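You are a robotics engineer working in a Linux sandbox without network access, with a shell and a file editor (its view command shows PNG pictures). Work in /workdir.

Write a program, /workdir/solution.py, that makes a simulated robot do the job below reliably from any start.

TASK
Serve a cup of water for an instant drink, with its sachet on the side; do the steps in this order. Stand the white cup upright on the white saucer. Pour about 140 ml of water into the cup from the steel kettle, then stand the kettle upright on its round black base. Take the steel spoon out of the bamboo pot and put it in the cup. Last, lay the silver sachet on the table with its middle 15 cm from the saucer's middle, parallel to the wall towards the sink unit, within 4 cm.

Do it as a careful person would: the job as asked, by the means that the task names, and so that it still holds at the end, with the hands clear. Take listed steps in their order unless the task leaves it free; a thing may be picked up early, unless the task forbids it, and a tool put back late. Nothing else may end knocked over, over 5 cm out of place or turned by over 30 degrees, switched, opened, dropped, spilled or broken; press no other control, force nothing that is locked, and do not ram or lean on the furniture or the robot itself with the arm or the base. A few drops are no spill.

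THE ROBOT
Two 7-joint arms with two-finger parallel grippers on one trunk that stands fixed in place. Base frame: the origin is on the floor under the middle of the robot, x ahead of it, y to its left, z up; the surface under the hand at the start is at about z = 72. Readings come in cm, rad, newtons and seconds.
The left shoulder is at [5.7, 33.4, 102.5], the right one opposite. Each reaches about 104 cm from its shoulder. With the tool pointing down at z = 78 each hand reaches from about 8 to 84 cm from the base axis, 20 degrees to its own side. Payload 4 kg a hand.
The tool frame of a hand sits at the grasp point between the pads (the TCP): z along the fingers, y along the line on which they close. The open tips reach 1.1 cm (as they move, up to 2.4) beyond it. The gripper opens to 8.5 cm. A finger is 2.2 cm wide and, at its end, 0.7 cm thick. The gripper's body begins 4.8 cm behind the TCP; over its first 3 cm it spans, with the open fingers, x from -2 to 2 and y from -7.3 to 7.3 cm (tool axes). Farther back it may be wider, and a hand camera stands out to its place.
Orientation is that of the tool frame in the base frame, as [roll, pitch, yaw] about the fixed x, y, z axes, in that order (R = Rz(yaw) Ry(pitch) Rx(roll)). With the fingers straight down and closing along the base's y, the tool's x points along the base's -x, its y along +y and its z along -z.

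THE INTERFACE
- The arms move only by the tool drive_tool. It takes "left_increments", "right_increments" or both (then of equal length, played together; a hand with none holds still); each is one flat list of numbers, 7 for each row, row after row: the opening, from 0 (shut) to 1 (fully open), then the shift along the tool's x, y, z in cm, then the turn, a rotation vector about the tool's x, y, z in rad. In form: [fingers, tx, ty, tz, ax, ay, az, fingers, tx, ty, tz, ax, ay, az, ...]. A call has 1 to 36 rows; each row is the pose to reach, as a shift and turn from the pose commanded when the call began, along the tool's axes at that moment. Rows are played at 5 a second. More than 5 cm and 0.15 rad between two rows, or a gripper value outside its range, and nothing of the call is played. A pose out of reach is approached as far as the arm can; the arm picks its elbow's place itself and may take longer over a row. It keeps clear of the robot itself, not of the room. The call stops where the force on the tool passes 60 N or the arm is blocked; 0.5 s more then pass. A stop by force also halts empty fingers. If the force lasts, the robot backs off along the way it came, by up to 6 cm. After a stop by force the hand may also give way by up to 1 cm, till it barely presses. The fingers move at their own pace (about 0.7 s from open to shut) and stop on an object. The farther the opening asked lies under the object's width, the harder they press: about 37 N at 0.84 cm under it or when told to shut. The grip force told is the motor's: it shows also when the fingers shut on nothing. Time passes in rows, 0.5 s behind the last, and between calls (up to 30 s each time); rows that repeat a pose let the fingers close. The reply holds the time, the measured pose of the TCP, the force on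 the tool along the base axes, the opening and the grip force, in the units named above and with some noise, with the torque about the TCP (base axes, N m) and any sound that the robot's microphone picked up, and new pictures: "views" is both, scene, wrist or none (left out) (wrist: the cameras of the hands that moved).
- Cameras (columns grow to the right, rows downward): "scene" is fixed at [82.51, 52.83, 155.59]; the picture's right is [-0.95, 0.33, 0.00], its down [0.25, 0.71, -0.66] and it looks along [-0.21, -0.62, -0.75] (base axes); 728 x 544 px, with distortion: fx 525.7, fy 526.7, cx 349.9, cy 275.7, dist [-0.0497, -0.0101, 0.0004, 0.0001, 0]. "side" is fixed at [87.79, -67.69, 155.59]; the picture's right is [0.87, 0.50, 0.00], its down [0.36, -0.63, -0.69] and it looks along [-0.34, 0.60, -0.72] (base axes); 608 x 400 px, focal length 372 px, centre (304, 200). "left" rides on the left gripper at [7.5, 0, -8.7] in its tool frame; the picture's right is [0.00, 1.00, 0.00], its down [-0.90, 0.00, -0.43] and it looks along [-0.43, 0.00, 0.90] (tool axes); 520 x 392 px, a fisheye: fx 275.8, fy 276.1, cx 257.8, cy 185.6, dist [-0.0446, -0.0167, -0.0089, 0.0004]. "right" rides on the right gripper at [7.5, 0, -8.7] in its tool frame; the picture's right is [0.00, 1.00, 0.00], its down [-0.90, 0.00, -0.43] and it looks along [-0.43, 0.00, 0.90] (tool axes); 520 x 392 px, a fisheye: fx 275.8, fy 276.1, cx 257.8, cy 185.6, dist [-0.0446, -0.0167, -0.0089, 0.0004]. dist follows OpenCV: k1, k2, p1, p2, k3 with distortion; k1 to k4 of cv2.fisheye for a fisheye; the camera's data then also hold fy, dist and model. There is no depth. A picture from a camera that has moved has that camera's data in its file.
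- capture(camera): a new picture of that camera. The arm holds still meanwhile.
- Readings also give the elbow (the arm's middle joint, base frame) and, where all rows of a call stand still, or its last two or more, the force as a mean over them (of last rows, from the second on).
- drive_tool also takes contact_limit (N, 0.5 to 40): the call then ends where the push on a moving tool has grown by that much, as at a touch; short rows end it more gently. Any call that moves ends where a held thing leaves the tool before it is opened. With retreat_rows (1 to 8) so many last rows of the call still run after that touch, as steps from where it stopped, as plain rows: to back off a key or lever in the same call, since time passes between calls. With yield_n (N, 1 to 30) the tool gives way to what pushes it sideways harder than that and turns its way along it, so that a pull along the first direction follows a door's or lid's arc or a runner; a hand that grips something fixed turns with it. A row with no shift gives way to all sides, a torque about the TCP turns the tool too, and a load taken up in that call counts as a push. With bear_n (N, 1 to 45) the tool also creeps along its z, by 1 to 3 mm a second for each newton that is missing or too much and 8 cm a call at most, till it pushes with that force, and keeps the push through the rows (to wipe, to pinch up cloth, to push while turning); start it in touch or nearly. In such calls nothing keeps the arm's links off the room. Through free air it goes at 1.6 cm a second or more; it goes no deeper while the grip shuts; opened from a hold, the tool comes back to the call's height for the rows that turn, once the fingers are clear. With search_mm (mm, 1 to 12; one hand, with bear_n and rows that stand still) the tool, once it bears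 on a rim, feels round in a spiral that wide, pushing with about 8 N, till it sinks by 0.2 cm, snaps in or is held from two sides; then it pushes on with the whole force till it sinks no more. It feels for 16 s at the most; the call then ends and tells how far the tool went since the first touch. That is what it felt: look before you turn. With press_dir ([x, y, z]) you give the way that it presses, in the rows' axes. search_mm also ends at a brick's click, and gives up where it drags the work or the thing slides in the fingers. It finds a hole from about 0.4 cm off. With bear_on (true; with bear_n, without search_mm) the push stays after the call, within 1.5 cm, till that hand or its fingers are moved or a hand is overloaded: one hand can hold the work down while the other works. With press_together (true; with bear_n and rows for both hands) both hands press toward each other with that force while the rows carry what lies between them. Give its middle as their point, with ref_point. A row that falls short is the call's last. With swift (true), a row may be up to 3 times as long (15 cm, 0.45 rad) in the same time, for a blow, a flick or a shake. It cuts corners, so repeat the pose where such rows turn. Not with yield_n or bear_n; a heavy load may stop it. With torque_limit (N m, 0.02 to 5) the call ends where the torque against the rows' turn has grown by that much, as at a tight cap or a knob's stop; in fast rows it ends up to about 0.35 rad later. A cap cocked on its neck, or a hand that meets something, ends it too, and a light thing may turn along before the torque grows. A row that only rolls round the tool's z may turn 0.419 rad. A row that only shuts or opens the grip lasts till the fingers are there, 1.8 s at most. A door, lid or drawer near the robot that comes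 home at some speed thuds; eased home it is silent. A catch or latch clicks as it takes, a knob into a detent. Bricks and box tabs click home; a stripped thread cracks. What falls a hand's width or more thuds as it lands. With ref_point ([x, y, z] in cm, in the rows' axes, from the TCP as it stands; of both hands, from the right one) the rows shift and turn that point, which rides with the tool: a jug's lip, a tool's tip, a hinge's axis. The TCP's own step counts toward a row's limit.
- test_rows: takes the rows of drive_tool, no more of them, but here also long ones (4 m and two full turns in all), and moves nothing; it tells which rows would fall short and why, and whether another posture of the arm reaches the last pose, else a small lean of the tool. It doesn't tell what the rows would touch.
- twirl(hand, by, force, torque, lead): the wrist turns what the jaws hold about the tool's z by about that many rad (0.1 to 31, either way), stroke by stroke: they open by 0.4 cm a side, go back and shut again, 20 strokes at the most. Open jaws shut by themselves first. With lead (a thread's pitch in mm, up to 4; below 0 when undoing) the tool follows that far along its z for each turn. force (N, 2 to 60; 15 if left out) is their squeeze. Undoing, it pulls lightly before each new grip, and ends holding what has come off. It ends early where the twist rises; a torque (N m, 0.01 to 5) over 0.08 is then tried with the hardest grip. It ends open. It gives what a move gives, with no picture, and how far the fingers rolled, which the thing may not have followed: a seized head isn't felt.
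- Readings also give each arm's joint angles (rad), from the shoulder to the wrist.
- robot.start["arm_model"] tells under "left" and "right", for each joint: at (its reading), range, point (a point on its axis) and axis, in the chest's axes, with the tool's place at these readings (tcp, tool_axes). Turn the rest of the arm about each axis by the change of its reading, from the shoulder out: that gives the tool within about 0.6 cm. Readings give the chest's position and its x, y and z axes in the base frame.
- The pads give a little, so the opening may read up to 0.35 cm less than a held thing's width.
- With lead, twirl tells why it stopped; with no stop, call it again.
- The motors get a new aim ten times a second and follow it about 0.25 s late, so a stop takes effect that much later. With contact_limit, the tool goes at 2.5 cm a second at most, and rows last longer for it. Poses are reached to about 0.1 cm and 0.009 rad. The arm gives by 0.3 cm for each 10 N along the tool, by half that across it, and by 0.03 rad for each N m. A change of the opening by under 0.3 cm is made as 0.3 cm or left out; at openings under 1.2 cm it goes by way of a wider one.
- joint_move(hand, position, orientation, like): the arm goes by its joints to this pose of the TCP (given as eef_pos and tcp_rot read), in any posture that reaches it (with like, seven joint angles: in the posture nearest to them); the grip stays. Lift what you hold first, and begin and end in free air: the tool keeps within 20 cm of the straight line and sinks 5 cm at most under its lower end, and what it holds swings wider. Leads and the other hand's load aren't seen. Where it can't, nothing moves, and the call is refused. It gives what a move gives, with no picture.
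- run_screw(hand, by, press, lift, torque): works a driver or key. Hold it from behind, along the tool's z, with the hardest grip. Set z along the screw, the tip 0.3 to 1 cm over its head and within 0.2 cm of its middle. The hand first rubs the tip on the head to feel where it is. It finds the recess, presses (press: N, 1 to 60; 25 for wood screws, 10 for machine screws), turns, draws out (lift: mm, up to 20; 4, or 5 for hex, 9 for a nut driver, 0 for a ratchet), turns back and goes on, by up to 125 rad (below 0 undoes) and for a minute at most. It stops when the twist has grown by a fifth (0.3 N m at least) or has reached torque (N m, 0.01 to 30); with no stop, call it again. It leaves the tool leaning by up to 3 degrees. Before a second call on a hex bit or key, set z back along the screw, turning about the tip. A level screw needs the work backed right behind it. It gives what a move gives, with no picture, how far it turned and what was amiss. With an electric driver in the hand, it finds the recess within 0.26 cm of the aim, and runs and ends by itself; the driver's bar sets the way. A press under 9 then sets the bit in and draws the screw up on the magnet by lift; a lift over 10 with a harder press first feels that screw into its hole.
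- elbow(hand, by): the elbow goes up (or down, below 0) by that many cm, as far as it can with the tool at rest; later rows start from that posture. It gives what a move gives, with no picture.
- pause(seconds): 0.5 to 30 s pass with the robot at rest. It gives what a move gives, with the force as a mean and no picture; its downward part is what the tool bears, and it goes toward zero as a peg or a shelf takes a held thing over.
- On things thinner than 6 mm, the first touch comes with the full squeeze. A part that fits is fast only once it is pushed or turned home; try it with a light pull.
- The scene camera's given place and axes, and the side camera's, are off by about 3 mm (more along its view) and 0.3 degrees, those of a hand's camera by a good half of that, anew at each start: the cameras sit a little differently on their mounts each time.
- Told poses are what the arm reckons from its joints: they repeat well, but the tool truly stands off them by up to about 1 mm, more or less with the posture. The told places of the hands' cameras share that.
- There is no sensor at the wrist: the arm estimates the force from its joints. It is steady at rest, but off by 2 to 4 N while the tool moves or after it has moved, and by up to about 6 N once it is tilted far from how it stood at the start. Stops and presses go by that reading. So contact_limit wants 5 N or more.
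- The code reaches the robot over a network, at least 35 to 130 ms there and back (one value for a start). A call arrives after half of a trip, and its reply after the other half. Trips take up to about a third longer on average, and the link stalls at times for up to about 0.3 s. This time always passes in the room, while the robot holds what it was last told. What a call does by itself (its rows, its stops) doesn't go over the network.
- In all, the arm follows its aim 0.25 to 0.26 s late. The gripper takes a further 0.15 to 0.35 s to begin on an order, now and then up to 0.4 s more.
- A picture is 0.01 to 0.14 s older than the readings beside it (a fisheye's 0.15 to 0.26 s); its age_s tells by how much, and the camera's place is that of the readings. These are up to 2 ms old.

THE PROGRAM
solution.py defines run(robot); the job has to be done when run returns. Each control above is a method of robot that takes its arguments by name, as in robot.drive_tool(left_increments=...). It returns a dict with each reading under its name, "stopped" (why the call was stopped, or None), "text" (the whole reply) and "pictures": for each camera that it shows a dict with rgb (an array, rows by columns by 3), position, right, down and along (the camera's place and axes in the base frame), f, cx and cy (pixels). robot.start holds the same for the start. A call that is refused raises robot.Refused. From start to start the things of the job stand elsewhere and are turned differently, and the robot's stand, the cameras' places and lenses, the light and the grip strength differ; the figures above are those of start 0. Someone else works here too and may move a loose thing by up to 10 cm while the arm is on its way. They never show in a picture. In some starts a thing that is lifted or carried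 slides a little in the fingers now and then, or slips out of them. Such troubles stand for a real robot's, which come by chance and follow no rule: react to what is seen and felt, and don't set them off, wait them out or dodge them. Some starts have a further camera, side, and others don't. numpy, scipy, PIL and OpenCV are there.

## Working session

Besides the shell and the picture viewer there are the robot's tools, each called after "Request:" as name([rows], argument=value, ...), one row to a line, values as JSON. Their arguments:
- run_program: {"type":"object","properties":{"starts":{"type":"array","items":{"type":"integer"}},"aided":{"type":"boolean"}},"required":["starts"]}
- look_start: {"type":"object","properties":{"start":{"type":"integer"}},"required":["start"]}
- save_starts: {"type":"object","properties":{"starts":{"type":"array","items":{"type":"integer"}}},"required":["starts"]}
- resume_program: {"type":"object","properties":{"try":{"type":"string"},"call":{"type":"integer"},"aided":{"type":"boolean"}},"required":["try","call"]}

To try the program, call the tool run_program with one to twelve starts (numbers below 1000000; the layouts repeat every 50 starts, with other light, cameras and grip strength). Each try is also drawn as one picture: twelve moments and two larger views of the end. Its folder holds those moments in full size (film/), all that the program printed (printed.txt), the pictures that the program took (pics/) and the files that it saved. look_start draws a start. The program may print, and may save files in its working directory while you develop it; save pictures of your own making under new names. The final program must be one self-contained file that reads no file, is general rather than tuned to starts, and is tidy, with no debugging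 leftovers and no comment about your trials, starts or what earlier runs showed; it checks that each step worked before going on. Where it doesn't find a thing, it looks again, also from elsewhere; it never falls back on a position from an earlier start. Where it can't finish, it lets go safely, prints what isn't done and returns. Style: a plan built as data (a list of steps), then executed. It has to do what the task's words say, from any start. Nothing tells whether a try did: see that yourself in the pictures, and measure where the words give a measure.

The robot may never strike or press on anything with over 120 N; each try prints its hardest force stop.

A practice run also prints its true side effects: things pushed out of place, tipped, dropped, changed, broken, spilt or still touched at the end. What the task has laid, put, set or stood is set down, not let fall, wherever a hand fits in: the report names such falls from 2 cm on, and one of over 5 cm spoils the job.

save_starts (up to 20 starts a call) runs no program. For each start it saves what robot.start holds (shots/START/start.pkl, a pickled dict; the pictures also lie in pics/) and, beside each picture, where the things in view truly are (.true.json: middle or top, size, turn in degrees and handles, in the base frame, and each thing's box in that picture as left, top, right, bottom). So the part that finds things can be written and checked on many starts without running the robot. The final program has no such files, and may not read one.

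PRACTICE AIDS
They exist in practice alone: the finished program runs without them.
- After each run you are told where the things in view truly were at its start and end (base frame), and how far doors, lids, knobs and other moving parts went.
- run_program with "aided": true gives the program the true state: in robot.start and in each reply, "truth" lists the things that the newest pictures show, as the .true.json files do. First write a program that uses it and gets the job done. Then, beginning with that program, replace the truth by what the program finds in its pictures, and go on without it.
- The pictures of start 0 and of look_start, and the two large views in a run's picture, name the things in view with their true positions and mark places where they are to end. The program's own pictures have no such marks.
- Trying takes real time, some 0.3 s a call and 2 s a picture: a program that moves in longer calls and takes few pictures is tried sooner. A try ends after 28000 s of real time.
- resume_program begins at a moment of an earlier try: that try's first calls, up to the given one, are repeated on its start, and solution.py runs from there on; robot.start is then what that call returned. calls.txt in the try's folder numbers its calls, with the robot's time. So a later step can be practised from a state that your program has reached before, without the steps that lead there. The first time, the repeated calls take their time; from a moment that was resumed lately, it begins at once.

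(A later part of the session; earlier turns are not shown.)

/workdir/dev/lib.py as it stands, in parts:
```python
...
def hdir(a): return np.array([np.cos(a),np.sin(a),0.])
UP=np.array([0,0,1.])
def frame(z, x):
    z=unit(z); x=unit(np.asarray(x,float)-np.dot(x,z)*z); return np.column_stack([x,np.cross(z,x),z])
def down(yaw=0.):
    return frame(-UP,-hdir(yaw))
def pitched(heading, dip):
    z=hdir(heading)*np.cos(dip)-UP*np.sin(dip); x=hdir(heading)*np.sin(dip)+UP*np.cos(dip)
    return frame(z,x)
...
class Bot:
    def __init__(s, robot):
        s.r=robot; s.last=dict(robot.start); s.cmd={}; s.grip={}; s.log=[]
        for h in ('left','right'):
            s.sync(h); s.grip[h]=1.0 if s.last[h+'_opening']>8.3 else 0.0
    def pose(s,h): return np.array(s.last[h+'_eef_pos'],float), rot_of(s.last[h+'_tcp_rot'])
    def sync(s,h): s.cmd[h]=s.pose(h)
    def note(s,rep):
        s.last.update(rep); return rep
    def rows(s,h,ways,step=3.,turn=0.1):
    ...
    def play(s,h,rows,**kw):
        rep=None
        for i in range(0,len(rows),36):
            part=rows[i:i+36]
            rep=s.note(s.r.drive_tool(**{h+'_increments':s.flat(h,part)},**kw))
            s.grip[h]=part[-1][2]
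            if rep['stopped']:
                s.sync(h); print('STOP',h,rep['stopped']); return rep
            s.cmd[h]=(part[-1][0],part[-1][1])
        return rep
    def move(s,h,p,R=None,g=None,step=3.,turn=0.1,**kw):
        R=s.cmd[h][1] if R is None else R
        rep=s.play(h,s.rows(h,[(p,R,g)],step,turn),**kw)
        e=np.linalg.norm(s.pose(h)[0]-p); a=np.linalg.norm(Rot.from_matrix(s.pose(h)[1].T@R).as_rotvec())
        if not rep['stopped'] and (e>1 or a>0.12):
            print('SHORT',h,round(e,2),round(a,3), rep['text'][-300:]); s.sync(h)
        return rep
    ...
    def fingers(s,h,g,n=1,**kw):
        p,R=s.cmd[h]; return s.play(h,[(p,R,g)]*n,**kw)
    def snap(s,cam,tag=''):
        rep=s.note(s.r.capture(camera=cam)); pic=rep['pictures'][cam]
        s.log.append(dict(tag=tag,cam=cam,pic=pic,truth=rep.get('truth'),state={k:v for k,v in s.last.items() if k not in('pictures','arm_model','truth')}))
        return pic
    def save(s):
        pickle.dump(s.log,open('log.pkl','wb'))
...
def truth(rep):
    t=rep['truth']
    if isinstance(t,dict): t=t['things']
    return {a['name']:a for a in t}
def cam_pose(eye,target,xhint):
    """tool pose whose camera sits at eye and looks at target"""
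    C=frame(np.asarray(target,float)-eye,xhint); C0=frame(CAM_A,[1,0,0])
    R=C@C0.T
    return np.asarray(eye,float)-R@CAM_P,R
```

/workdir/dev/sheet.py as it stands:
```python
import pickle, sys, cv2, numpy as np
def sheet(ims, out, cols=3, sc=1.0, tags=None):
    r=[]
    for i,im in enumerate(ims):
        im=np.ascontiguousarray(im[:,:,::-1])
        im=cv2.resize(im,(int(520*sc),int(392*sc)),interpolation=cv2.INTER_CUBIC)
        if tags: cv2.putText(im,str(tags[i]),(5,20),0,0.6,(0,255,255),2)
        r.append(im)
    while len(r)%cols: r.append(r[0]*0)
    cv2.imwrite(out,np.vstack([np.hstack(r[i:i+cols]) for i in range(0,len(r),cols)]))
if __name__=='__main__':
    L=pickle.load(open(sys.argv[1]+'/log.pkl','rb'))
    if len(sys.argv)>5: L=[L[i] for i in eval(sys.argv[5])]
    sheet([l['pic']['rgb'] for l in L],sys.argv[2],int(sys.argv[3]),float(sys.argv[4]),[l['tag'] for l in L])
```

View /workdir/pics/a.png

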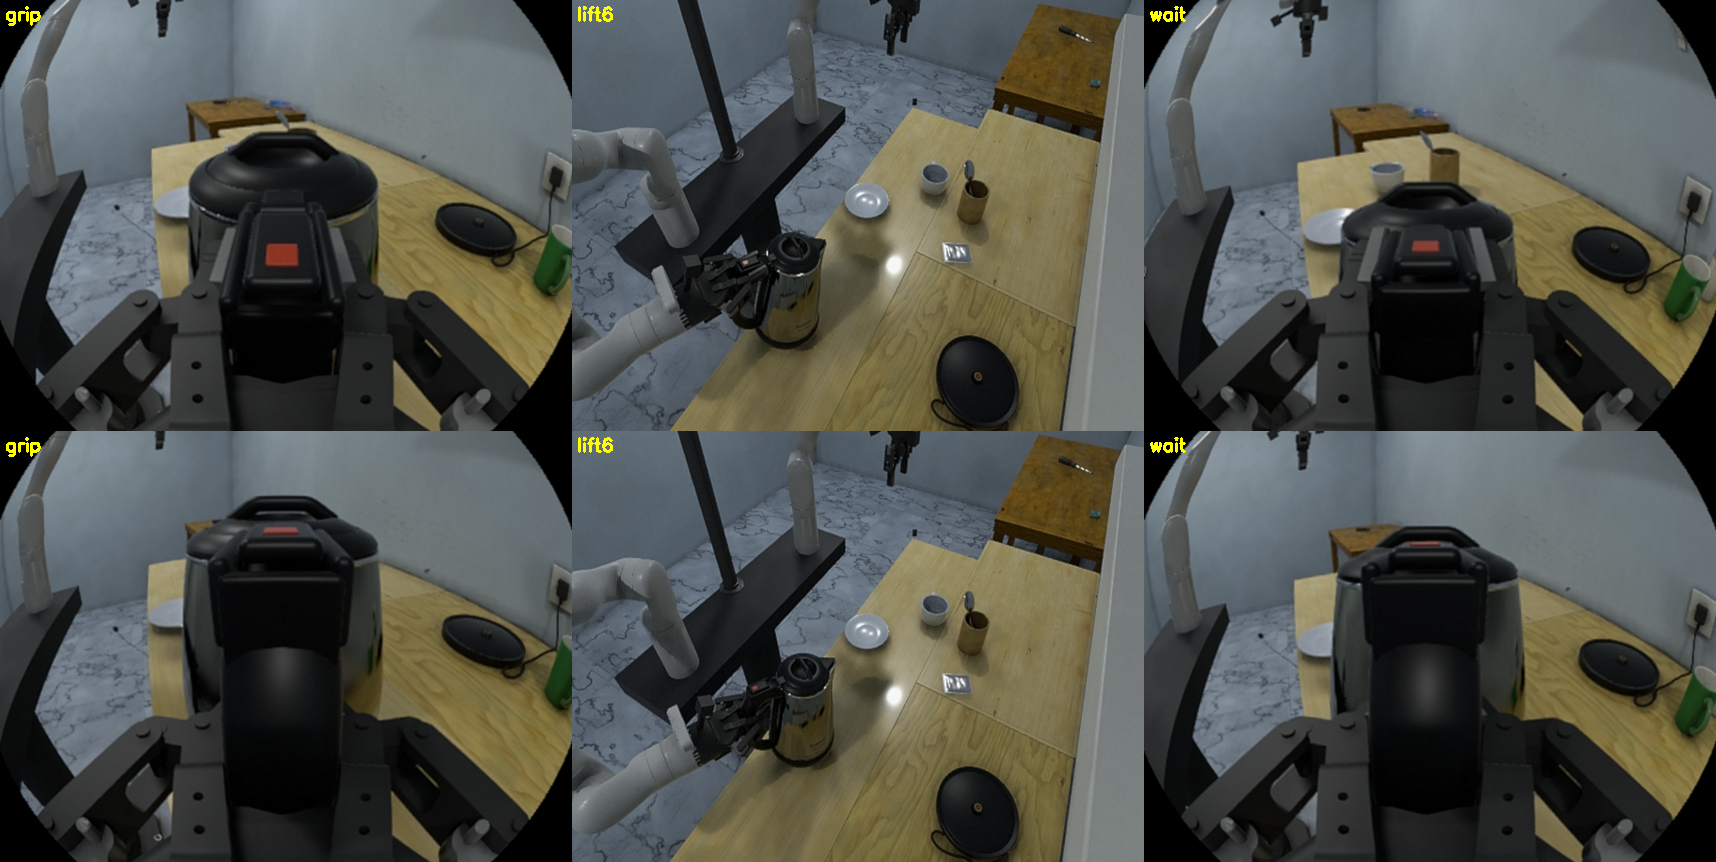

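```bash
cd /workdir; sed -i "s/s.sync(h); print('STOP',h,rep\['stopped'\]); return rep/s.sync(h); s.quiet or print('STOP',h,rep['stopped'][:70]); return rep/; s/print('SHORT',h,round(e,2),round(a,3), rep\['text'\]\[-300:\])/print('SHORT',h,round(e,2),round(a,3))/; s/s.r=robot; s.last/s.quiet=False; s.r=robot; s.last/" dev/lib.py
cat > dev/e4.py <<'E'
def run(robot):
    b=Bot(robot); b.quiet=True
    def ket(cam='right',tag='',pr=True):
        b.snap(cam,tag); t=truth(b.last)
        if 'electric kettle' not in t: b.snap('scene',tag); t=truth(b.last)
        K=t['electric kettle']; a=np.radians(K['yaw']); ti=np.radians(K['tilt'])
        up=UP*np.cos(ti)-hdir(a)*np.sin(ti); out=hdir(a)*np.cos(ti)+UP*np.sin(ti)
        k=np.array(K['centre'])-3.45*out-10.9*up
        p,R=b.pose('right'); L=b.last
        if pr: print('   %-6s tilt %2d foot %.1f | tcp r %.1f z %.1f reldip %.0f | open %.2f gf %.0f Fz %.0f sw %s'%(tag,K['tilt'],K['foot_top_z'][0],(p-k)@out,(p-k)@up,np.degrees(np.arcsin(-R[:,2]@up)),L['right_opening'],L['right_gripper_force'],L['right_force'][2],t.get('kettle switch',{}).get('now')))
        return k,a
    b.move('right',[46,-35,112],down(-1.6))
    k,a=ket(pr=False)
    b.move('right',k+24*hdir(a)+[0,0,36],pitched(a+np.pi,np.radians(60)))
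    for zg,dip in SWEEP:
        print('=== ',zg,dip)
        R=pitched(a+np.pi,np.radians(dip)); O=k+np.interp(zg,[12,14,16,17,18,19],[15,15,14.7,14.4,14,13.4])*hdir(a)+[0,0,zg]; H=O+4.8*R[:,2]
        b.move('right',H-10*R[:,2],R,g=0.75)
        b.move('right',H-1.5*R[:,2],R)
        b.move('right',H-0.1*R[:,2],R,step=0.25,contact_limit=5)
        p=b.pose('right')[0]
        b.fingers('right',0); ket(tag='grip')
        b.move('right',p+[0,0,7],step=1); ket(tag='lift')
        b.play('right',b.rows('right',[(p+[3,0,7],R),(p+[-3,0,9],R),(p+[0,3,7],R),(p+[0,0,7],R)],step=2))
        b.note(robot.pause(seconds=8)); ket(tag='wait')
        b.move('right',p+[0,0,0.3],step=0.5)
        b.fingers('right',0.75); b.sync('right')
        b.move('right',b.cmd['right'][0]-10*R[:,2]); k,a=ket(tag='free',pr=False)
    b.save()
SWEEP=[(14.5,0),(15.5,0),(16.3,0),(15.5,15),(16.5,15),(17.3,15),(17,30),(18,30),(15.5,-12)]
E
cat dev/lib.py dev/e4.py > solution.py
```

```text
(no output)
```

Request:
run_program(starts=[0], aided=true)

```text
start 0: the program ran to its end; ended at 255 s after 129 calls; force stops 0; side effects: none; picture: runs/007_start0/film.png
truly, at the start (base frame, cm): cup middle [64.8, 25.8, 75.0], turned 114.0 degrees; saucer middle [48.3, 7.2, 72.9], turned -90.0 degrees; electric kettle middle [49.8, -36.2, 82.9], turned -114.0 degrees; kettle base top [95.8, -25.8, 73.6], turned 162.0 degrees; spoon middle [78.7, 21.1, 79.9], turned 142.0 degrees; drink sachet middle [80.5, 3.9, 72.5], turned -63.0 degrees; pale worktable top top [77.7, -9.0, 72.0], turned -90.0 degrees; kettle lid middle [51.2, -33.0, 92.6], turned to -0.0 degrees (shut 0.0, open 78.0); kettle switch middle [46.8, -42.7, 93.7], turned to 0.0 degrees (shut 0.0, open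 14.0)
truly, at the end (base frame, cm): cup middle [64.8, 25.8, 75.0], turned 114.0 degrees; saucer middle [48.3, 7.2, 72.9], turned -90.0 degrees; electric kettle middle [49.7, -35.3, 82.9], turned -111.0 degrees; kettle base top [95.8, -25.8, 73.6], turned 162.0 degrees; spoon middle [78.7, 21.1, 79.9], turned 142.0 degrees; drink sachet middle [80.5, 3.9, 72.5], turned -63.0 degrees; pale worktable top top [77.7, -9.0, 72.0], turned -90.0 degrees; kettle switch middle [47.1, -41.9, 93.7], turned to 0.0 degrees (shut 0.0, open 14.0); kettle lid middle [51.0, -32.0, 92.6], turned to -0.0 degrees (shut 0.0, open 78.0); kitchen scale tare button middle [73.4, -75.5, 73.9], slid to -0.0 (shut 0.0, open 0.2); kitchen scale middle [82.0, -70.0, 72.9], turned -90.0 degrees
truly, parts that move: kettle lid turns from 0 (shut) to 78 (open) degrees: -0 at the start, -0 to -0 on the way, -0 at the end; kettle switch turns from 0 (shut) to 14 (open) degrees: 0 at the start, 0 to 0 on the way, 0 at the end; kitchen scale tare button slides from 0 (shut) to 2 (open) mm: -0 at the start, -0 to -0 on the way, -0 at the end
cp r 10.4 z 14.5 reldip 0 | open 3.07 gf 24 Fz -4 sw 0.0
   lift   tilt 16 foot 73.1 | tcp r 10.8 z 15.5 reldip -14 | open 3.03 gf 24 Fz -18 sw -0.0
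   wait   tilt 15 foot 73.4 | tcp r 10.8 z 15.6 reldip -15 | open 3.03 gf 24 Fz -18 sw -0.0
===  15.5 0
   grip   tilt  0 foot 72.0 | tcp r 10.2 z 15.3 reldip 2 | open 3.18 gf 23 Fz -4 sw 0.0
   lift   tilt 10 foot 75.2 | tcp r 10.5 z 16.0 reldip -7 | open 3.11 gf 24 Fz -16 sw -0.0
   wait   tilt  7 foot 76.1 | tcp r 10.4 z 16.0 reldip -7 | open 3.11 gf 24 Fz -17 sw -0.0
===  16.3 0
   grip   tilt  0 foot 72.0 | tcp r 10.2 z 16.0 reldip 0 | open 3.18 gf 23 Fz -4 sw 0.0
   lift   tilt  4 foot 77.1 | tcp r 10.3 z 16.3 reldip -4 | open 3.18 gf 23 Fz -18 sw -0.0
   wait   tilt  4 foot 77.2 | tcp r 10.3 z 16.3 reldip -4 | open 3.18 gf 24 Fz -17 sw -0.0
===  15.5 15
   grip   tilt  0 foot 72.0 | tcp r 10.4 z 14.0 reldip 15 | open 3.33 gf 23 Fz -4 sw 0.0
   lift   tilt 20 foot 71.8 | tcp r 10.4 z 15.7 reldip -5 | open 3.07 gf 23 Fz -12 sw -0.0
   wait   tilt 20 foot 71.7 | tcp r 10.5 z 15.8 reldip -6 | open 3.03 gf 24 Fz -7 sw -0.0
===  16.5 15
   grip   tilt  0 foot 72.0 | tcp r 10.2 z 15.0 reldip 16 | open 3.40 gf 22 Fz -4 sw 0.0
   lift   tilt 18 foot 72.6 | tcp r 10.2 z 16.4 reldip -2 | open 3.26 gf 18 Fz -17 sw -0.0
   wait   tilt 17 foot 72.8 | tcp r 10.1 z 16.5 reldip -2 | open 3.26 gf 18 Fz -17 sw 0.0
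===  17.3 15
   grip   tilt  0 foot 72.0 | tcp r 10.0 z 15.9 reldip 18 | open 3.37 gf 22 Fz -4 sw 0.0
   lift   tilt 13 foot 74.4 | tcp r 9.8 z 16.8 reldip 6 | open 3.40 gf 23 Fz -16 sw -0.0
   wait   tilt 10 foot 75.1 | tcp r 9.9 z 16.8 reldip 5 | open 3.40 gf 23 Fz -16 sw -0.0
===  17 30
   grip   tilt  0 foot 72.0 | tcp r 10.5 z 14.6 reldip 32 | open 3.40 gf 22 Fz -0 sw 0.0
   lift   tilt 21 foot 71.9 | tcp r 10.1 z 16.0 reldip 10 | open 3.33 gf 20 Fz -10 sw -0.0
   wait   tilt 21 foot 71.6 | tcp r 10.1 z 16.1 reldip 10 | open 3.29 gf 19 Fz -10 sw -0.0
===  18 30
   grip   tilt  0 foot 72.0 | tcp r 10.0 z 15.5 reldip 31 | open 3.40 gf 22 Fz -0 sw 0.0
   lift   tilt 21 foot 71.9 | tcp r 9.7 z 17.0 reldip 10 | open 3.44 gf 22 Fz -16 sw -0.0
   wait   tilt 20 foot 72.0 | tcp r 9.7 z 17.1 reldip 10 | open 3.44 gf 22 Fz -16 sw -0.0
===  15.5 -12
   grip   tilt  0 foot 72.0 | tcp r 10.6 z 16.1 reldip -11 | open 3.11 gf 27 Fz -4 sw 0.0
   lift   tilt  1 foot 78.7 | tcp r 10.8 z 15.9 reldip -13 | open 3.11 gf 26 Fz -19 sw 0.0
   wait   tilt  1 foot 78.6 | tcp r 10.8 z 15.8 reldip -13 | open 3.11 gf 27 Fz -19 sw -0.0
```

```bash
cd /workdir; cat > dev/e5.py <<'E'
def run(robot):
    b=Bot(robot); b.quiet=True
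    T=truth(robot.start)
    def ket(cam='right',tag='',pr=True):
        b.snap(cam,tag); t=truth(b.last)
        if 'electric kettle' not in t: b.snap('scene',tag); t=truth(b.last)
        K=t['electric kettle']; a=np.radians(K['yaw']); ti=np.radians(K['tilt'])
        up=UP*np.cos(ti)-hdir(a)*np.sin(ti); out=hdir(a)*np.cos(ti)+UP*np.sin(ti)
        k=np.array(K['centre'])-3.45*out-10.9*up
        p,R=b.pose('right'); L=b.last
        if pr: print('   %-6s t %.1f tilt %2d | tcp r %.1f z %.1f reldip %.0f | open %.2f gf %.0f Fz %.1f'%(tag,L['clock'],K['tilt'],(p-k)@out,(p-k)@up,np.degrees(np.arcsin(-R[:,2]@up)),L['right_opening'],L['right_gripper_force'],L['right_force'][2]),'spout',(k-8.3*out+19.8*up).round(1))
        return k,a
    a=np.radians(T['cup']['yaw']); c=np.array(T['cup']['centre'])-1.35*hdir(a); c[2]=72
    S=np.array(T['saucer']['centre']); S[2]=72
    R=down(0); off=np.array([0,-4.4,0])
    b.move('left',c+off+[0,0,16],R,g=0.4)
    b.move('left',c+off+[0,0,6.2],step=2,contact_limit=10)
    b.fingers('left',0)
    b.move('left',c+off+[0,0,12],step=2)
    b.move('right',[46,-35,112],down(-1.6))
    b.move('left',S+off+[0,0,12])
    b.move('left',S+off+[0,0,8],step=2)
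    rep=b.move('left',S+off+[0,0,6],step=0.3,contact_limit=6)
    b.fingers('left',0.4); b.move('left',S+off+[0,0,16]); b.snap('left','cup'); t=truth(b.last); print(t['cup'])
    a=np.radians(t['cup']['yaw']); c=np.array(t['cup']['centre'])-1.35*hdir(a); c[2]=72
    b.move('left',S+[0,22,30],down(1.5),g=1)
    p,R=cam_pose(c+[4,15,25],c+[0,0,5],UP); b.move('left',p,R); b.snap('left','empty')
    k,a=ket(pr=False)
    b.move('right',k+24*hdir(a)+[0,0,36],pitched(a+np.pi,np.radians(60)))
    R=pitched(a+np.pi,np.radians(-7)); H=k+10.3*hdir(a)+[0,0,16.2]
    b.move('right',H-10*R[:,2],R,g=0.75)
    b.move('right',H-1.5*R[:,2],R)
    b.move('right',H,R,step=0.25,contact_limit=5)
    b.fingers('right',0); ket(tag='grip')
    b.move('right',H+[0,0,10],step=1); ket(tag='lift')
    hd=a+np.pi
    def pose(deg):
        ti=np.radians(deg); up=UP*np.cos(ti)+hdir(hd)*np.sin(ti); out=-hdir(hd)*np.cos(ti)+UP*np.sin(ti)
        sp=c-1.5*hdir(hd)+UP*max(10.5,19.8*np.cos(ti)+3)
        return sp+(10.3+8.3)*out+(16.2-19.8)*up, pitched(hd,ti-np.radians(7))
    b.move('right',*pose(0),step=1.5); ket('left','0')
    b.play('right',b.rows('right',[pose(d) for d in range(3,37,3)])); ket('left','36')
    for d in range(39,73,3):
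        b.move('right',*pose(d)); b.note(robot.pause(seconds=2)); ket('left',str(d))
        print(truth(b.last)['cup'] if d in(39,66) else '', b.last['text'][-100:] if 'sound' in b.last['text'] or 'hear' in b.last['text'] else '')
    b.play('right',b.rows('right',[pose(d) for d in range(66,-1,-4)])); ket('left','back')
    b.save()
E
cat dev/lib.py dev/e5.py > solution.py
```

```text
(no output)
```

Request:
run_program(starts=[0], aided=true)

```text
start 0: the program ran to its end; ended at 94 s after 65 calls; force stops 0; side effects: kettle is still touched; picture: runs/008_start0/film.png
truly, at the start (base frame, cm): cup middle [64.8, 25.8, 75.0], turned 114.0 degrees; saucer middle [48.3, 7.2, 72.9], turned -90.0 degrees; electric kettle middle [49.8, -36.2, 82.9], turned -114.0 degrees; kettle base top [95.8, -25.8, 73.6], turned 162.0 degrees; spoon middle [78.7, 21.1, 79.9], turned 142.0 degrees; drink sachet middle [80.5, 3.9, 72.5], turned -63.0 degrees; pale worktable top top [77.7, -9.0, 72.0], turned -90.0 degrees; kettle lid middle [51.2, -33.0, 92.6], turned to -0.0 degrees (shut 0.0, open 78.0); kettle switch middle [46.8, -42.7, 93.7], turned to 0.0 degrees (shut 0.0, open 14.0)
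truly, at the end (base frame, cm): cup middle [48.1, 12.1, 75.5], turned 109.0 degrees; saucer middle [48.6, 11.4, 72.9], turned -95.0 degrees; electric kettle middle [42.0, -7.1, 89.9], turned -112.0 degrees; kettle base top [95.8, -25.8, 73.6], turned 162.0 degrees; spoon middle [78.7, 21.1, 79.9], turned 141.0 degrees; drink sachet middle [80.5, 3.9, 72.5], turned -63.0 degrees; pale worktable top top [77.7, -9.0, 72.0], turned -90.0 degrees; kettle switch middle [41.3, -9.9, 102.6], turned to -0.0 degrees (shut 0.0, open 14.0); kettle lid middle [44.8, -1.0, 97.7], turned to -0.0 degrees (shut 0.0, open 78.0); bamboo pot middle [80.0, 20.0, 77.0], turned -90.0 degrees; tear strip middle [84.1, 5.8, 72.5], turned -63.0 degrees
truly, parts that move: kettle lid turns from 0 (shut) to 78 (open) degrees: -0 at the start, -0 to -0 on the way, -0 at the end; kettle switch turns from 0 (shut) to 14 (open) degrees: 0 at the start, 0 to 0 on the way, -0 at the end; kitchen scale tare button slides from 0 (shut) to 2 (open) mm: -0 at the start, -0 to -0 on the way, -0 at the end
{'name': 'cup', 'centre': [47.9, 7.9, 75.5], 'size': [12.1, 9.4, 6.0], 'yaw': 113.0, 'tilt': 0, 'foot_top_z': [72.5, 78.5], 'handles': [[45.7, 13.1, 76.7]]}
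   grip   t 37.6 tilt  0 | tcp r 10.4 z 16.0 reldip -6 | open 3.11 gf 24 Fz -5.6 spout [ 54.6 -25.4  91.8]
   lift   t 40.5 tilt  0 | tcp r 10.4 z 16.1 reldip -7 | open 3.11 gf 24 Fz -18.3 spout [ 54.6 -25.3 101.8]
SHORT right 1.96 0.057
   0      t 45.7 tilt  3 | tcp r 10.5 z 16.0 reldip -7 | open 3.11 gf 24 Fz -18.1 spout [48.4  5.6 92.1]
   36     t 47.5 tilt  8 | tcp r 10.4 z 16.2 reldip -6 | open 3.15 gf 24 Fz -17.6 spout [46.9  5.2 97.4]
SHORT right 3.45 0.48
   39     t 51.5 tilt 12 | tcp r 10.4 z 16.1 reldip -7 | open 3.15 gf 24 Fz -17.6 spout [47.1  5.6 96.6]
{'name': 'cup', 'centre': [48.1, 12.1, 75.5], 'size': [12.1, 9.4, 6.0], 'yaw': 109.0, 'tilt': 0, 'foot_top_z': [72.5, 78.5], 'handles': [[46.3, 17.4, 76.7]]} 
SHORT right 3.59 0.486
   42     t 55.5 tilt 14 | tcp r 10.4 z 16.1 reldip -7 | open 3.15 gf 24 Fz -16.9 spout [47.2  5.7 96.2]
 
   45     t 59.9 tilt 43 | tcp r 10.4 z 16.2 reldip -6 | open 3.15 gf 24 Fz -16.3 spout [48.   5.7 89.6]
 
   48     t 63.3 tilt 46 | tcp r 10.5 z 16.1 reldip -7 | open 3.15 gf 24 Fz -16.0 spout [48.   5.8 88.8]
 
   51     t 66.7 tilt 49 | tcp r 10.5 z 16.2 reldip -6 | open 3.15 gf 24 Fz -14.8 spout [48.   5.8 88. ]
 
   54     t 70.0 tilt 52 | tcp r 10.4 z 16.1 reldip -6 | open 3.11 gf 24 Fz -15.1 spout [48.   5.8 87.2]
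 
   57     t 73.5 tilt 56 | tcp r 10.4 z 16.1 reldip -6 | open 3.11 gf 24 Fz -14.2 spout [48.   5.6 86.1]
 
   60     t 76.9 tilt 58 | tcp r 10.4 z 16.1 reldip -5 | open 3.07 gf 24 Fz -15.2 spout [48.4  5.7 85.5]
 
   63     t 80.3 tilt 61 | tcp r 10.4 z 16.0 reldip -5 | open 3.07 gf 24 Fz -14.1 spout [48.5  5.8 84.5]
 
   66     t 83.7 tilt 62 | tcp r 10.5 z 15.7 reldip -3 | open 3.03 gf 24 Fz -12.7 spout [49.4  6.2 84. ]
{'name': 'cup', 'centre': [48.1, 12.1, 75.5], 'size': [12.1, 9.4, 6.0], 'yaw': 109.0, 'tilt': 0, 'foot_top_z': [72.5, 78.5], 'handles': [[46.3, 17.4, 76.7]]} 
   69     t 87.2 tilt 62 | tcp r 10.5 z 15.7 reldip -0 | open 3.03 gf 24 Fz -13.6 spout [49.7  7.1 84. ]
 
   72     t 90.5 tilt 53 | tcp r 10.9 z 15.2 reldip 12 | open 2.92 gf 24 Fz -13.4 spout [49.9 11.  86.6]
 
   back   t 94.1 tilt 21 | tcp r 10.6 z 15.8 reldip -5 | open 3.00 gf 24 Fz -15.6 spout [47.3  6.  94. ]
```

```bash
cd /workdir; d=$(ls -d runs/* | tail -1); head -8 $d/printed.txt | cut -c1-220; python3 dev/sheet.py $d pics/a.png 4 0.95 "[1]+list(range(5,20))"
```

```text
{'name': 'cup', 'centre': [47.9, 7.9, 75.5], 'size': [12.1, 9.4, 6.0], 'yaw': 113.0, 'tilt': 0, 'foot_top_z': [72.5, 78.5], 'handles': [[45.7, 13.1, 76.7]]}
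   grip   t 37.6 tilt  0 | tcp r 10.4 z 16.0 reldip -6 | open 3.11 gf 24 Fz -5.6 spout [ 54.6 -25.4  91.8]
   lift   t 40.5 tilt  0 | tcp r 10.4 z 16.1 reldip -7 | open 3.11 gf 24 Fz -18.3 spout [ 54.6 -25.3 101.8]
SHORT right 1.96 0.057
   0      t 45.7 tilt  3 | tcp r 10.5 z 16.0 reldip -7 | open 3.11 gf 24 Fz -18.1 spout [48.4  5.6 92.1]
   36     t 47.5 tilt  8 | tcp r 10.4 z 16.2 reldip -6 | open 3.15 gf 24 Fz -17.6 spout [46.9  5.2 97.4]
SHORT right 3.45 0.48
   39     t 51.5 tilt 12 | tcp r 10.4 z 16.1 reldip -7 | open 3.15 gf 24 Fz -17.6 spout [47.1  5.6 96.6]
```

View /workdir/pics/a.png

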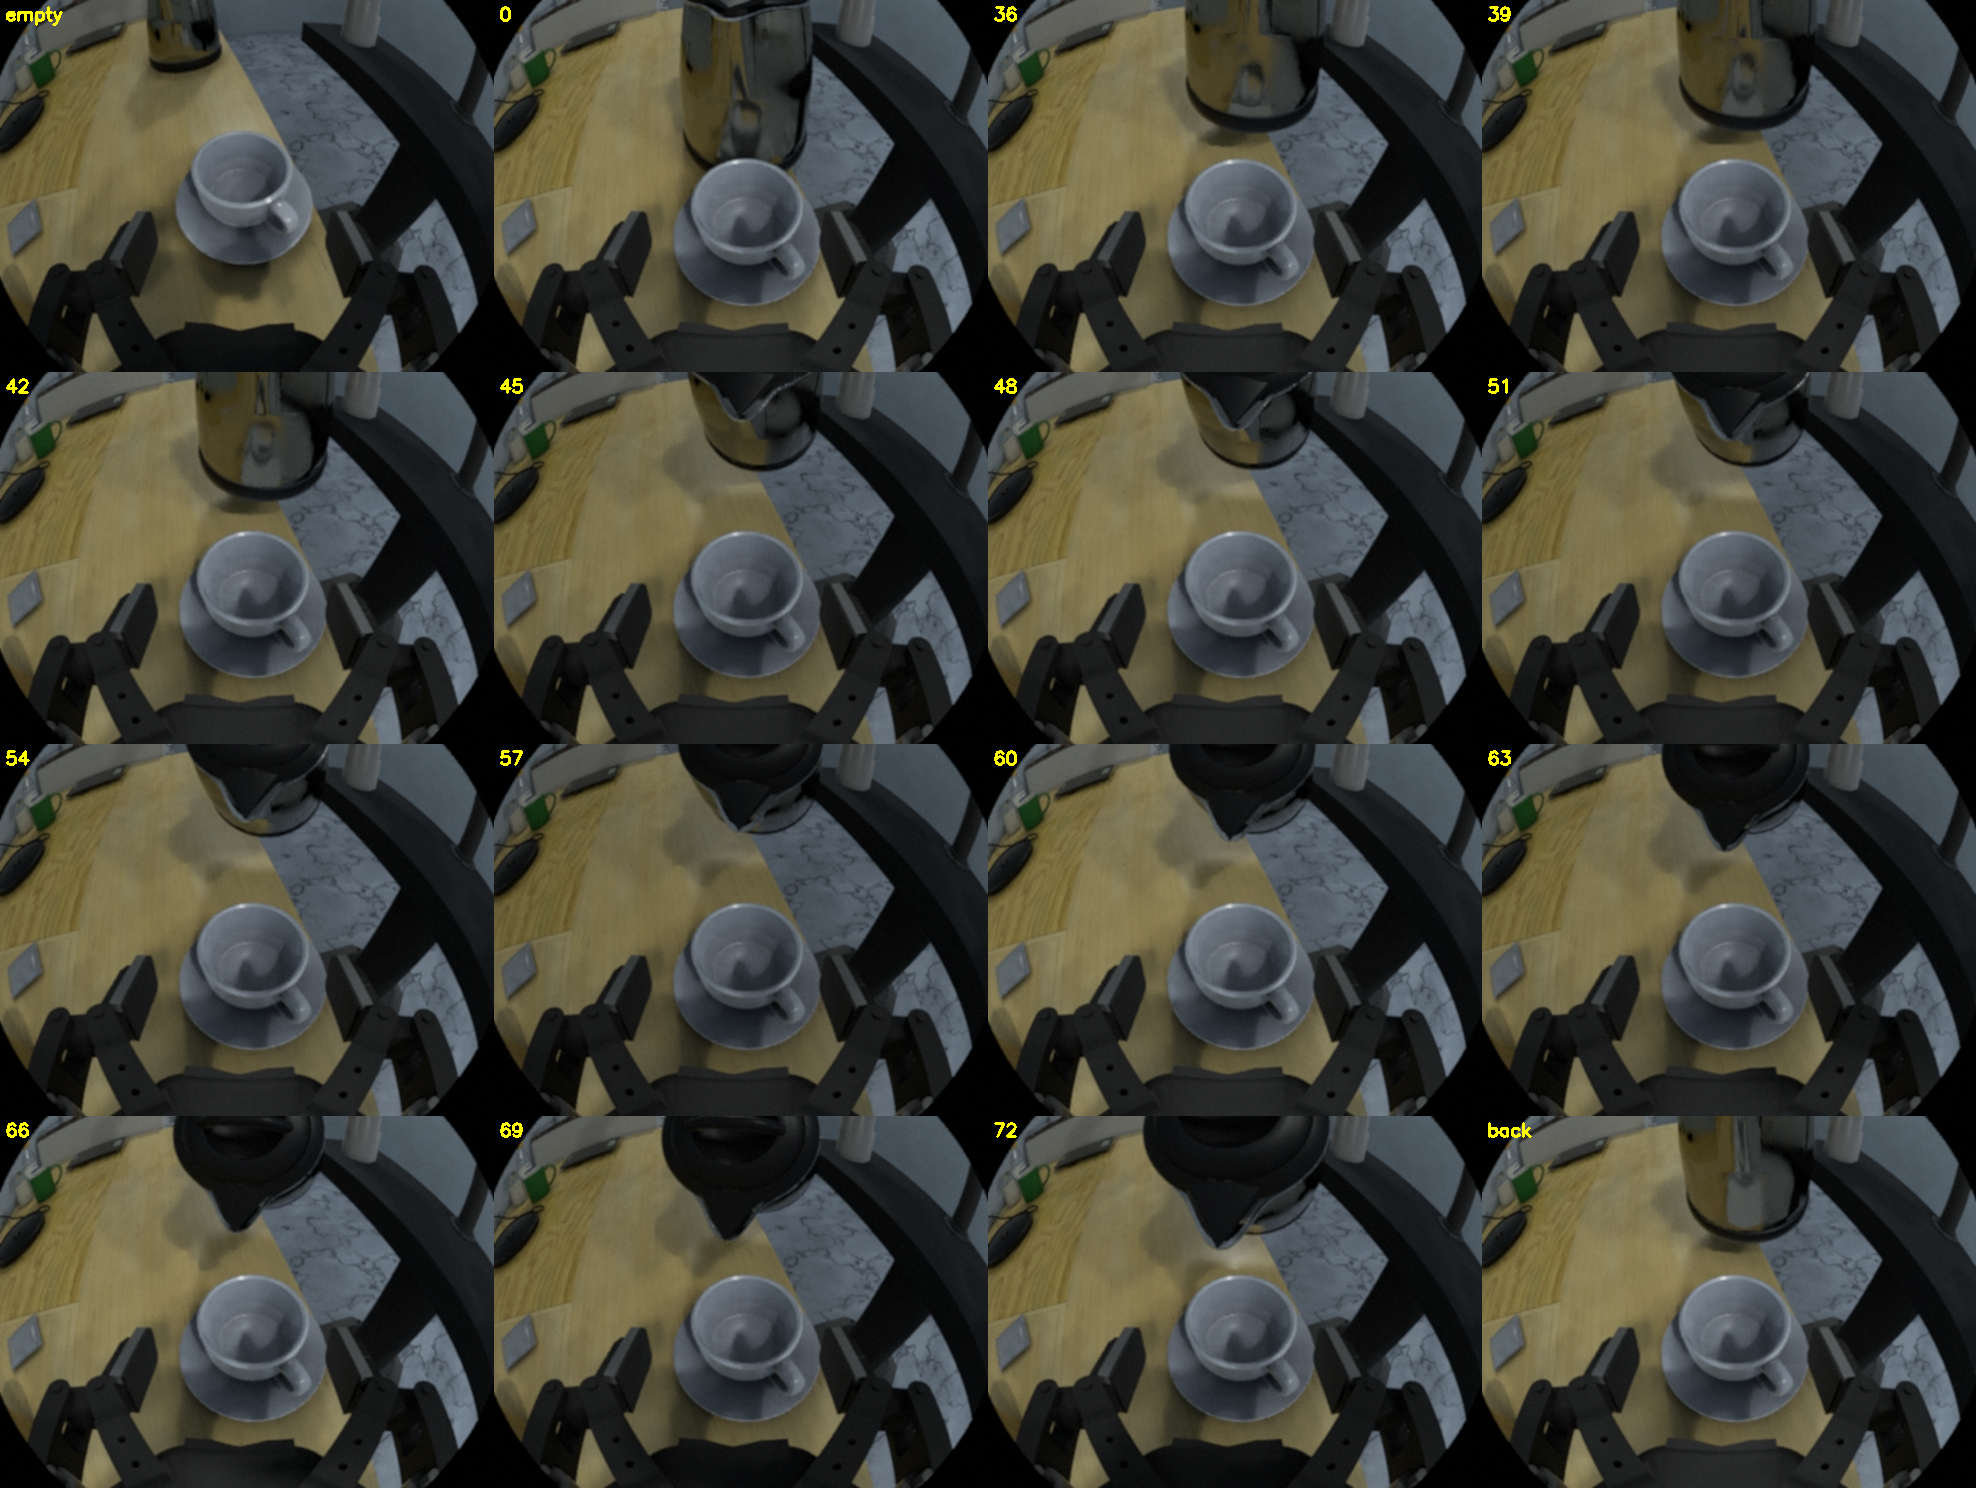

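```bash
cd /workdir; cat >> dev/lib.py <<'E'
def ktruth(b,hand='right',cam='right',tag='',pr=True):
    b.snap(cam,tag); t=truth(b.last)
    if 'electric kettle' not in t or 'kettle lid' not in t: b.snap('scene',tag); t={**t,**truth(b.last)}
    K=t['electric kettle']; C=np.array(K['centre']); a=np.radians(K['yaw'])
    from scipy.optimize import least_squares
    pts=[(C,[3.45,0,10.9]),(K['handles'][0],[13.92,0,12.5])]
    if 'kettle lid' in t: pts+=[(t['kettle lid']['centre'],[-0.05,0,20.6]),(t['kettle lid']['pivot'],[6.3,0,20.6])]
    if 'kettle switch' in t: pts+=[(t['kettle switch']['centre'],[10.6,0,21.7])]
    A=np.array([p[0] for p in pts],float); B=np.array([p[1] for p in pts],float)
    Rk=Rot.align_vectors(A-A.mean(0),B-B.mean(0))[0].as_matrix(); k=A.mean(0)-Rk@B.mean(0)
    p,R=b.pose(hand); L=b.last; e=Rot.from_matrix(Rk).as_euler('xyz',degrees=True)
    if pr: print('  %-5s t%.0f roll %.1f tilt %.1f yaw %.0f foot %.1f| tcp %s | open %.2f gf %.0f Fz %.1f'%(tag,L['clock'],e[0],-e[1],e[2],K['foot_top_z'][0],(Rk.T@(p-k)).round(1),L[hand+'_opening'],L[hand+'_gripper_force'],L[hand+'_force'][2]))
    return k,Rk
E
cat > dev/e6.py <<'E'
def run(robot):
    b=Bot(robot); b.quiet=False
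    b.move('right',[46,-35,112],down(-1.6))
    k,Rk=ktruth(b,pr=False)
    first=True
    for zg,lean,dip,deep in SWEEP:
        print('=== ',zg,lean,dip,deep)
        out=Rk[:,0]; side=Rk[:,1]*SIDE
        n=out*np.cos(np.radians(lean))+UP*np.sin(np.radians(lean)); al=UP*np.cos(np.radians(lean))-out*np.sin(np.radians(lean))
        z=side*np.cos(np.radians(dip))-al*np.sin(np.radians(dip))
        R=frame(z,al); H=k+np.interp(zg,[10,12,14,16,17],[13.6,13.9,13.85,13.4,12.9])*out+[0,0,zg]+deep*z
        if first: b.move('right',H-10*R[:,2]+[0,0,15],R,g=0.55); first=False
        b.move('right',H-10*R[:,2],R,g=0.55)
        b.move('right',H,R,step=1,contact_limit=6)
        p=b.pose('right')[0]
        b.fingers('right',0); ktruth(b,tag='grip')
        b.move('right',p+[0,0,7],step=1); ktruth(b,tag='lift')
        b.play('right',b.rows('right',[(p+[3,0,7],R),(p+[-3,0,9],R),(p+[0,3,7],R),(p+[0,0,7],R)],step=2))
        b.note(robot.pause(seconds=8)); ktruth(b,tag='wait')
        b.move('right',p+[0,0,0.3],step=0.5)
        b.fingers('right',0.55); b.sync('right')
        b.move('right',b.cmd['right'][0]-10*R[:,2]); k,Rk=ktruth(b,pr=False)
    b.save()
SIDE=1
SWEEP=[(13,0,50,0),(13,0,35,0),(13,0,35,1.5),(15,15,35,0),(13,0,15,0),(13,0,15,3)]
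E
cat dev/lib.py dev/e6.py > solution.py
```

```text
(no output)
```

Request:
run_program(starts=[0], aided=true)

```text
start 0: the program ran to its end; ended at 149 s after 82 calls; force stops 0; side effects: none; picture: runs/009_start0/film.png
truly, at the start (base frame, cm): cup middle [64.8, 25.8, 75.0], turned 114.0 degrees; saucer middle [48.3, 7.2, 72.9], turned -90.0 degrees; electric kettle middle [49.8, -36.2, 82.9], turned -114.0 degrees; kettle base top [95.8, -25.8, 73.6], turned 162.0 degrees; spoon middle [78.7, 21.1, 79.9], turned 142.0 degrees; drink sachet middle [80.5, 3.9, 72.5], turned -63.0 degrees; pale worktable top top [77.7, -9.0, 72.0], turned -90.0 degrees; kettle lid middle [51.2, -33.0, 92.6], turned to -0.0 degrees (shut 0.0, open 78.0); kettle switch middle [46.8, -42.7, 93.7], turned to 0.0 degrees (shut 0.0, open 14.0)
truly, at the end (base frame, cm): cup middle [64.8, 25.8, 75.0], turned 114.0 degrees; saucer middle [48.3, 7.2, 72.9], turned -90.0 degrees; electric kettle middle [49.8, -36.2, 82.9], turned -114.0 degrees; kettle base top [95.8, -25.8, 73.6], turned 162.0 degrees; spoon middle [78.7, 21.1, 79.9], turned 142.0 degrees; drink sachet middle [80.5, 3.9, 72.5], turned -63.0 degrees; pale worktable top top [77.7, -9.0, 72.0], turned -90.0 degrees; kettle switch middle [46.8, -42.7, 93.7], turned to 0.0 degrees (shut 0.0, open 14.0); kettle lid middle [51.2, -33.0, 92.6], turned to -0.0 degrees (shut 0.0, open 78.0)
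truly, parts that move: kettle lid turns from 0 (shut) to 78 (open) degrees: -0 at the start, -0 to -0 on the way, -0 at the end; kettle switch turns from 0 (shut) to 14 (open) degrees: 0 at the start, 0 to 0 on the way, 0 at the end
===  13 0 50 0
SHORT right 3.65 0.003
SHORT right 11.06 0.013
  grip  t14 roll 0.2 tilt -0.1 yaw -114 foot 72.0| tcp [13.8 -5.2 22.8] | open 0.00 gf 30 Fz 0.9
  lift  t16 roll 0.2 tilt -0.1 yaw -114 foot 72.0| tcp [13.7 -5.1 29.8] | open 0.00 gf 30 Fz -1.1
  wait  t27 roll 0.2 tilt -0.1 yaw -114 foot 72.0| tcp [13.8 -5.1 29.7] | open 0.00 gf 29 Fz 0.8
===  13 0 35 0
SHORT right 10.9 0.233
SHORT right 19.64 0.233
  grip  t38 roll 0.2 tilt -0.1 yaw -114 foot 72.0| tcp [ 13.7 -11.   29.2] | open 0.00 gf 28 Fz 0.5
  lift  t40 roll 0.2 tilt -0.1 yaw -114 foot 72.0| tcp [ 13.8 -11.1  36.2] | open 0.00 gf 28 Fz -0.1
  wait  t52 roll 0.2 tilt -0.1 yaw -114 foot 72.0| tcp [ 13.8 -11.   36.1] | open 0.00 gf 28 Fz 0.0
SHORT right 6.43 0.007
===  13 0 35 1.5
SHORT right 20.85 0.007
SHORT right 29.93 0.007
  grip  t60 roll 0.2 tilt -0.1 yaw -114 foot 72.0| tcp [ 13.7 -16.3  36.3] | open 0.00 gf 26 Fz -0.5
  lift  t62 roll 0.2 tilt -0.1 yaw -114 foot 72.0| tcp [ 13.7 -16.3  43.3] | open 0.00 gf 26 Fz -0.2
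  wait  t73 roll 0.2 tilt -0.1 yaw -114 foot 72.0| tcp [ 13.7 -16.3  43.3] | open 0.00 gf 26 Fz 0.4
===  15 15 35 0
SHORT right 18.83 0.184
SHORT right 28.23 0.176
  grip  t84 roll 0.2 tilt -0.1 yaw -114 foot 72.0| tcp [ 13.2 -19.3  35.5] | open 0.00 gf 30 Fz 0.4
  lift  t86 roll 0.2 tilt -0.1 yaw -114 foot 72.0| tcp [ 13.2 -19.3  42.5] | open 0.00 gf 30 Fz 0.6
  wait  t97 roll 0.2 tilt -0.1 yaw -114 foot 72.0| tcp [ 13.2 -19.3  42.6] | open 0.00 gf 30 Fz 0.3
===  13 0 15 0
SHORT right 23.83 0.333
SHORT right 32.05 0.334
  grip  t108 roll 0.2 tilt -0.1 yaw -114 foot 72.0| tcp [ 12.1 -23.1  35.1] | open 0.00 gf 30 Fz -0.4
  lift  t110 roll 0.2 tilt -0.1 yaw -114 foot 72.0| tcp [ 12.1 -23.1  42.2] | open 0.00 gf 30 Fz 0.9
  wait  t120 roll 0.2 tilt -0.1 yaw -114 foot 72.0| tcp [ 11.  -20.7  42.3] | open 0.00 gf 30 Fz 0.0
SHORT right 7.12 0.036
===  13 0 15 3
SHORT right 30.96 0.028
SHORT right 39.46 0.029
  grip  t128 roll 0.2 tilt -0.1 yaw -114 foot 72.0| tcp [ 11.5 -26.   38.9] | open 0.00 gf 30 Fz 0.1
  lift  t130 roll 0.2 tilt -0.1 yaw -114 foot 72.0| tcp [ 11.5 -25.9  45.9] | open 0.00 gf 30 Fz 0.3
  wait  t142 roll 0.2 tilt -0.1 yaw -114 foot 72.0| tcp [ 11.4 -25.9  45.9] | open 0.00 gf 30 Fz 0.2
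```

```bash
cd /workdir; sed -i "s/b.move('right',\[46,-35,112\],down(-1.6))/b.move('right',[50,-25,112],down(-1.6))/" dev/e6.py; cat dev/lib.py dev/e6.py > solution.py
```

```text
(no output)
```

Request:
run_program(starts=[20], aided=true)

```text
start 20: the program ran to its end; ended at 181 s after 81 calls; force stops 0; side effects: none; picture: runs/010_start20/film.png
truly, at the start (base frame, cm): cup middle [50.7, 42.4, 75.0], turned -83.0 degrees; saucer middle [47.0, 13.8, 72.9], turned -90.0 degrees; electric kettle middle [68.5, -16.6, 82.9], turned -93.0 degrees; kettle base top [98.8, -31.9, 73.6], turned 28.0 degrees; spoon middle [78.7, 21.1, 79.9], turned 142.0 degrees; drink sachet middle [98.5, -1.1, 72.5], turned -130.0 degrees; pale worktable top top [77.7, -9.0, 72.0], turned -90.0 degrees; kettle lid middle [68.7, -13.1, 92.6], turned to -0.0 degrees (shut 0.0, open 78.0); kettle switch middle [68.2, -23.7, 93.7], turned to 0.0 degrees (shut 0.0, open 14.0); bamboo pot middle [80.0, 20.0, 77.0], turned -90.0 degrees
truly, at the end (base frame, cm): cup middle [50.7, 42.4, 75.0], turned -83.0 degrees; saucer middle [47.0, 13.8, 72.9], turned -90.0 degrees; electric kettle middle [65.9, -18.0, 82.9], turned -61.0 degrees; kettle base top [98.8, -31.9, 73.6], turned 28.0 degrees; spoon middle [78.7, 21.1, 79.9], turned 142.0 degrees; drink sachet middle [98.5, -1.1, 72.5], turned -130.0 degrees; pale worktable top top [77.7, -9.0, 72.0], turned -90.0 degrees; kettle switch middle [69.4, -24.2, 93.7], turned to 0.0 degrees (shut 0.0, open 14.0); kettle lid middle [64.2, -14.9, 92.6], turned to -0.0 degrees (shut 0.0, open 78.0); mug middle [93.0, -47.0, 76.7], turned -150.0 degrees; kettle base middle [98.8, -31.9, 73.2], turned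 28.0 degrees; kettle base cord middle [107.3, -27.5, 75.2]; bamboo pot middle [80.0, 20.0, 77.0], turned -90.0 degrees
truly, parts that move: kettle lid turns from 0 (shut) to 78 (open) degrees: -0 at the start, -0 to -0 on the way, -0 at the end; kettle switch turns from 0 (shut) to 14 (open) degrees: 0 at the start, 0 to 0 on the way, 0 at the end
===  13 0 50 0
  grip  t16 roll -0.0 tilt -0.1 yaw -92 foot 72.0| tcp [13.8 -0.2 12.9] | open 2.72 gf 23 Fz 2.1
  lift  t19 roll -7.5 tilt 15.2 yaw -86 foot 72.3| tcp [13.6 -0.3 13.2] | open 3.52 gf 23 Fz -12.8
  wait  t31 roll -8.2 tilt 17.1 yaw -88 foot 71.7| tcp [13.6 -0.3 13.2] | open 3.72 gf 23 Fz -12.8
===  13 0 35 0
  grip  t46 roll 0.1 tilt -0.1 yaw -88 foot 72.0| tcp [13.8  0.  13. ] | open 2.72 gf 23 Fz 1.6
  lift  t48 roll -6.8 tilt 18.1 yaw -81 foot 71.1| tcp [13.6 -0.5 13.7] | open 3.68 gf 23 Fz -12.3
  wait  t60 roll -6.8 tilt 18.5 yaw -81 foot 71.1| tcp [13.6 -0.4 13.7] | open 3.76 gf 23 Fz -11.3
===  13 0 35 1.5
  grip  t74 roll -0.2 tilt 0.1 yaw -81 foot 72.0| tcp [13.8  1.1 11.9] | open 2.64 gf 22 Fz 3.1
  lift  t76 roll -5.2 tilt 19.5 yaw -78 foot 71.2| tcp [13.6  0.8 12. ] | open 3.44 gf 19 Fz -12.2
  wait  t87 roll -8.5 tilt 19.1 yaw -75 foot 70.9| tcp [13.6  0.7 12.2] | open 3.52 gf 20 Fz -11.3
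===  15 15 35 0
  grip  t101 roll -0.1 tilt -0.1 yaw -76 foot 72.0| tcp [13.6 -0.  15. ] | open 2.84 gf 22 Fz 2.1
  lift  t104 roll -8.4 tilt 22.6 yaw -68 foot 71.0| tcp [13.7 -0.2 14.5] | open 3.44 gf 22 Fz -14.2
  wait  t116 roll -8.5 tilt 23.1 yaw -68 foot 71.0| tcp [13.7 -0.3 14.5] | open 3.44 gf 22 Fz -13.9
===  13 0 15 0
STOP right stopped in row 10 (right hand): the force on the tool changed by as mu
  grip  t130 roll -0.2 tilt 0.1 yaw -67 foot 72.0| tcp [13.8 -1.4 13.4] | open 2.72 gf 22 Fz -0.2
  lift  t133 roll -3.5 tilt 19.9 yaw -66 foot 71.4| tcp [13.8 -1.5 13.6] | open 3.60 gf 22 Fz -11.1
  wait  t144 roll -5.2 tilt 20.1 yaw -63 foot 71.3| tcp [13.7 -1.5 13.6] | open 3.56 gf 22 Fz -9.3
===  13 0 15 3
  grip  t158 roll -0.2 tilt -0.2 yaw -63 foot 72.0| tcp [13.7  2.9 12. ] | open 2.92 gf 10 Fz 4.2
  lift  t161 roll -5.8 tilt 17.6 yaw -61 foot 71.2| tcp [13.8  2.4 13. ] | open 3.72 gf 11 Fz -9.5
  wait  t173 roll -6.6 tilt 17.0 yaw -63 foot 71.1| tcp [13.7  2.3 13.3] | open 3.76 gf 12 Fz -8.7
```

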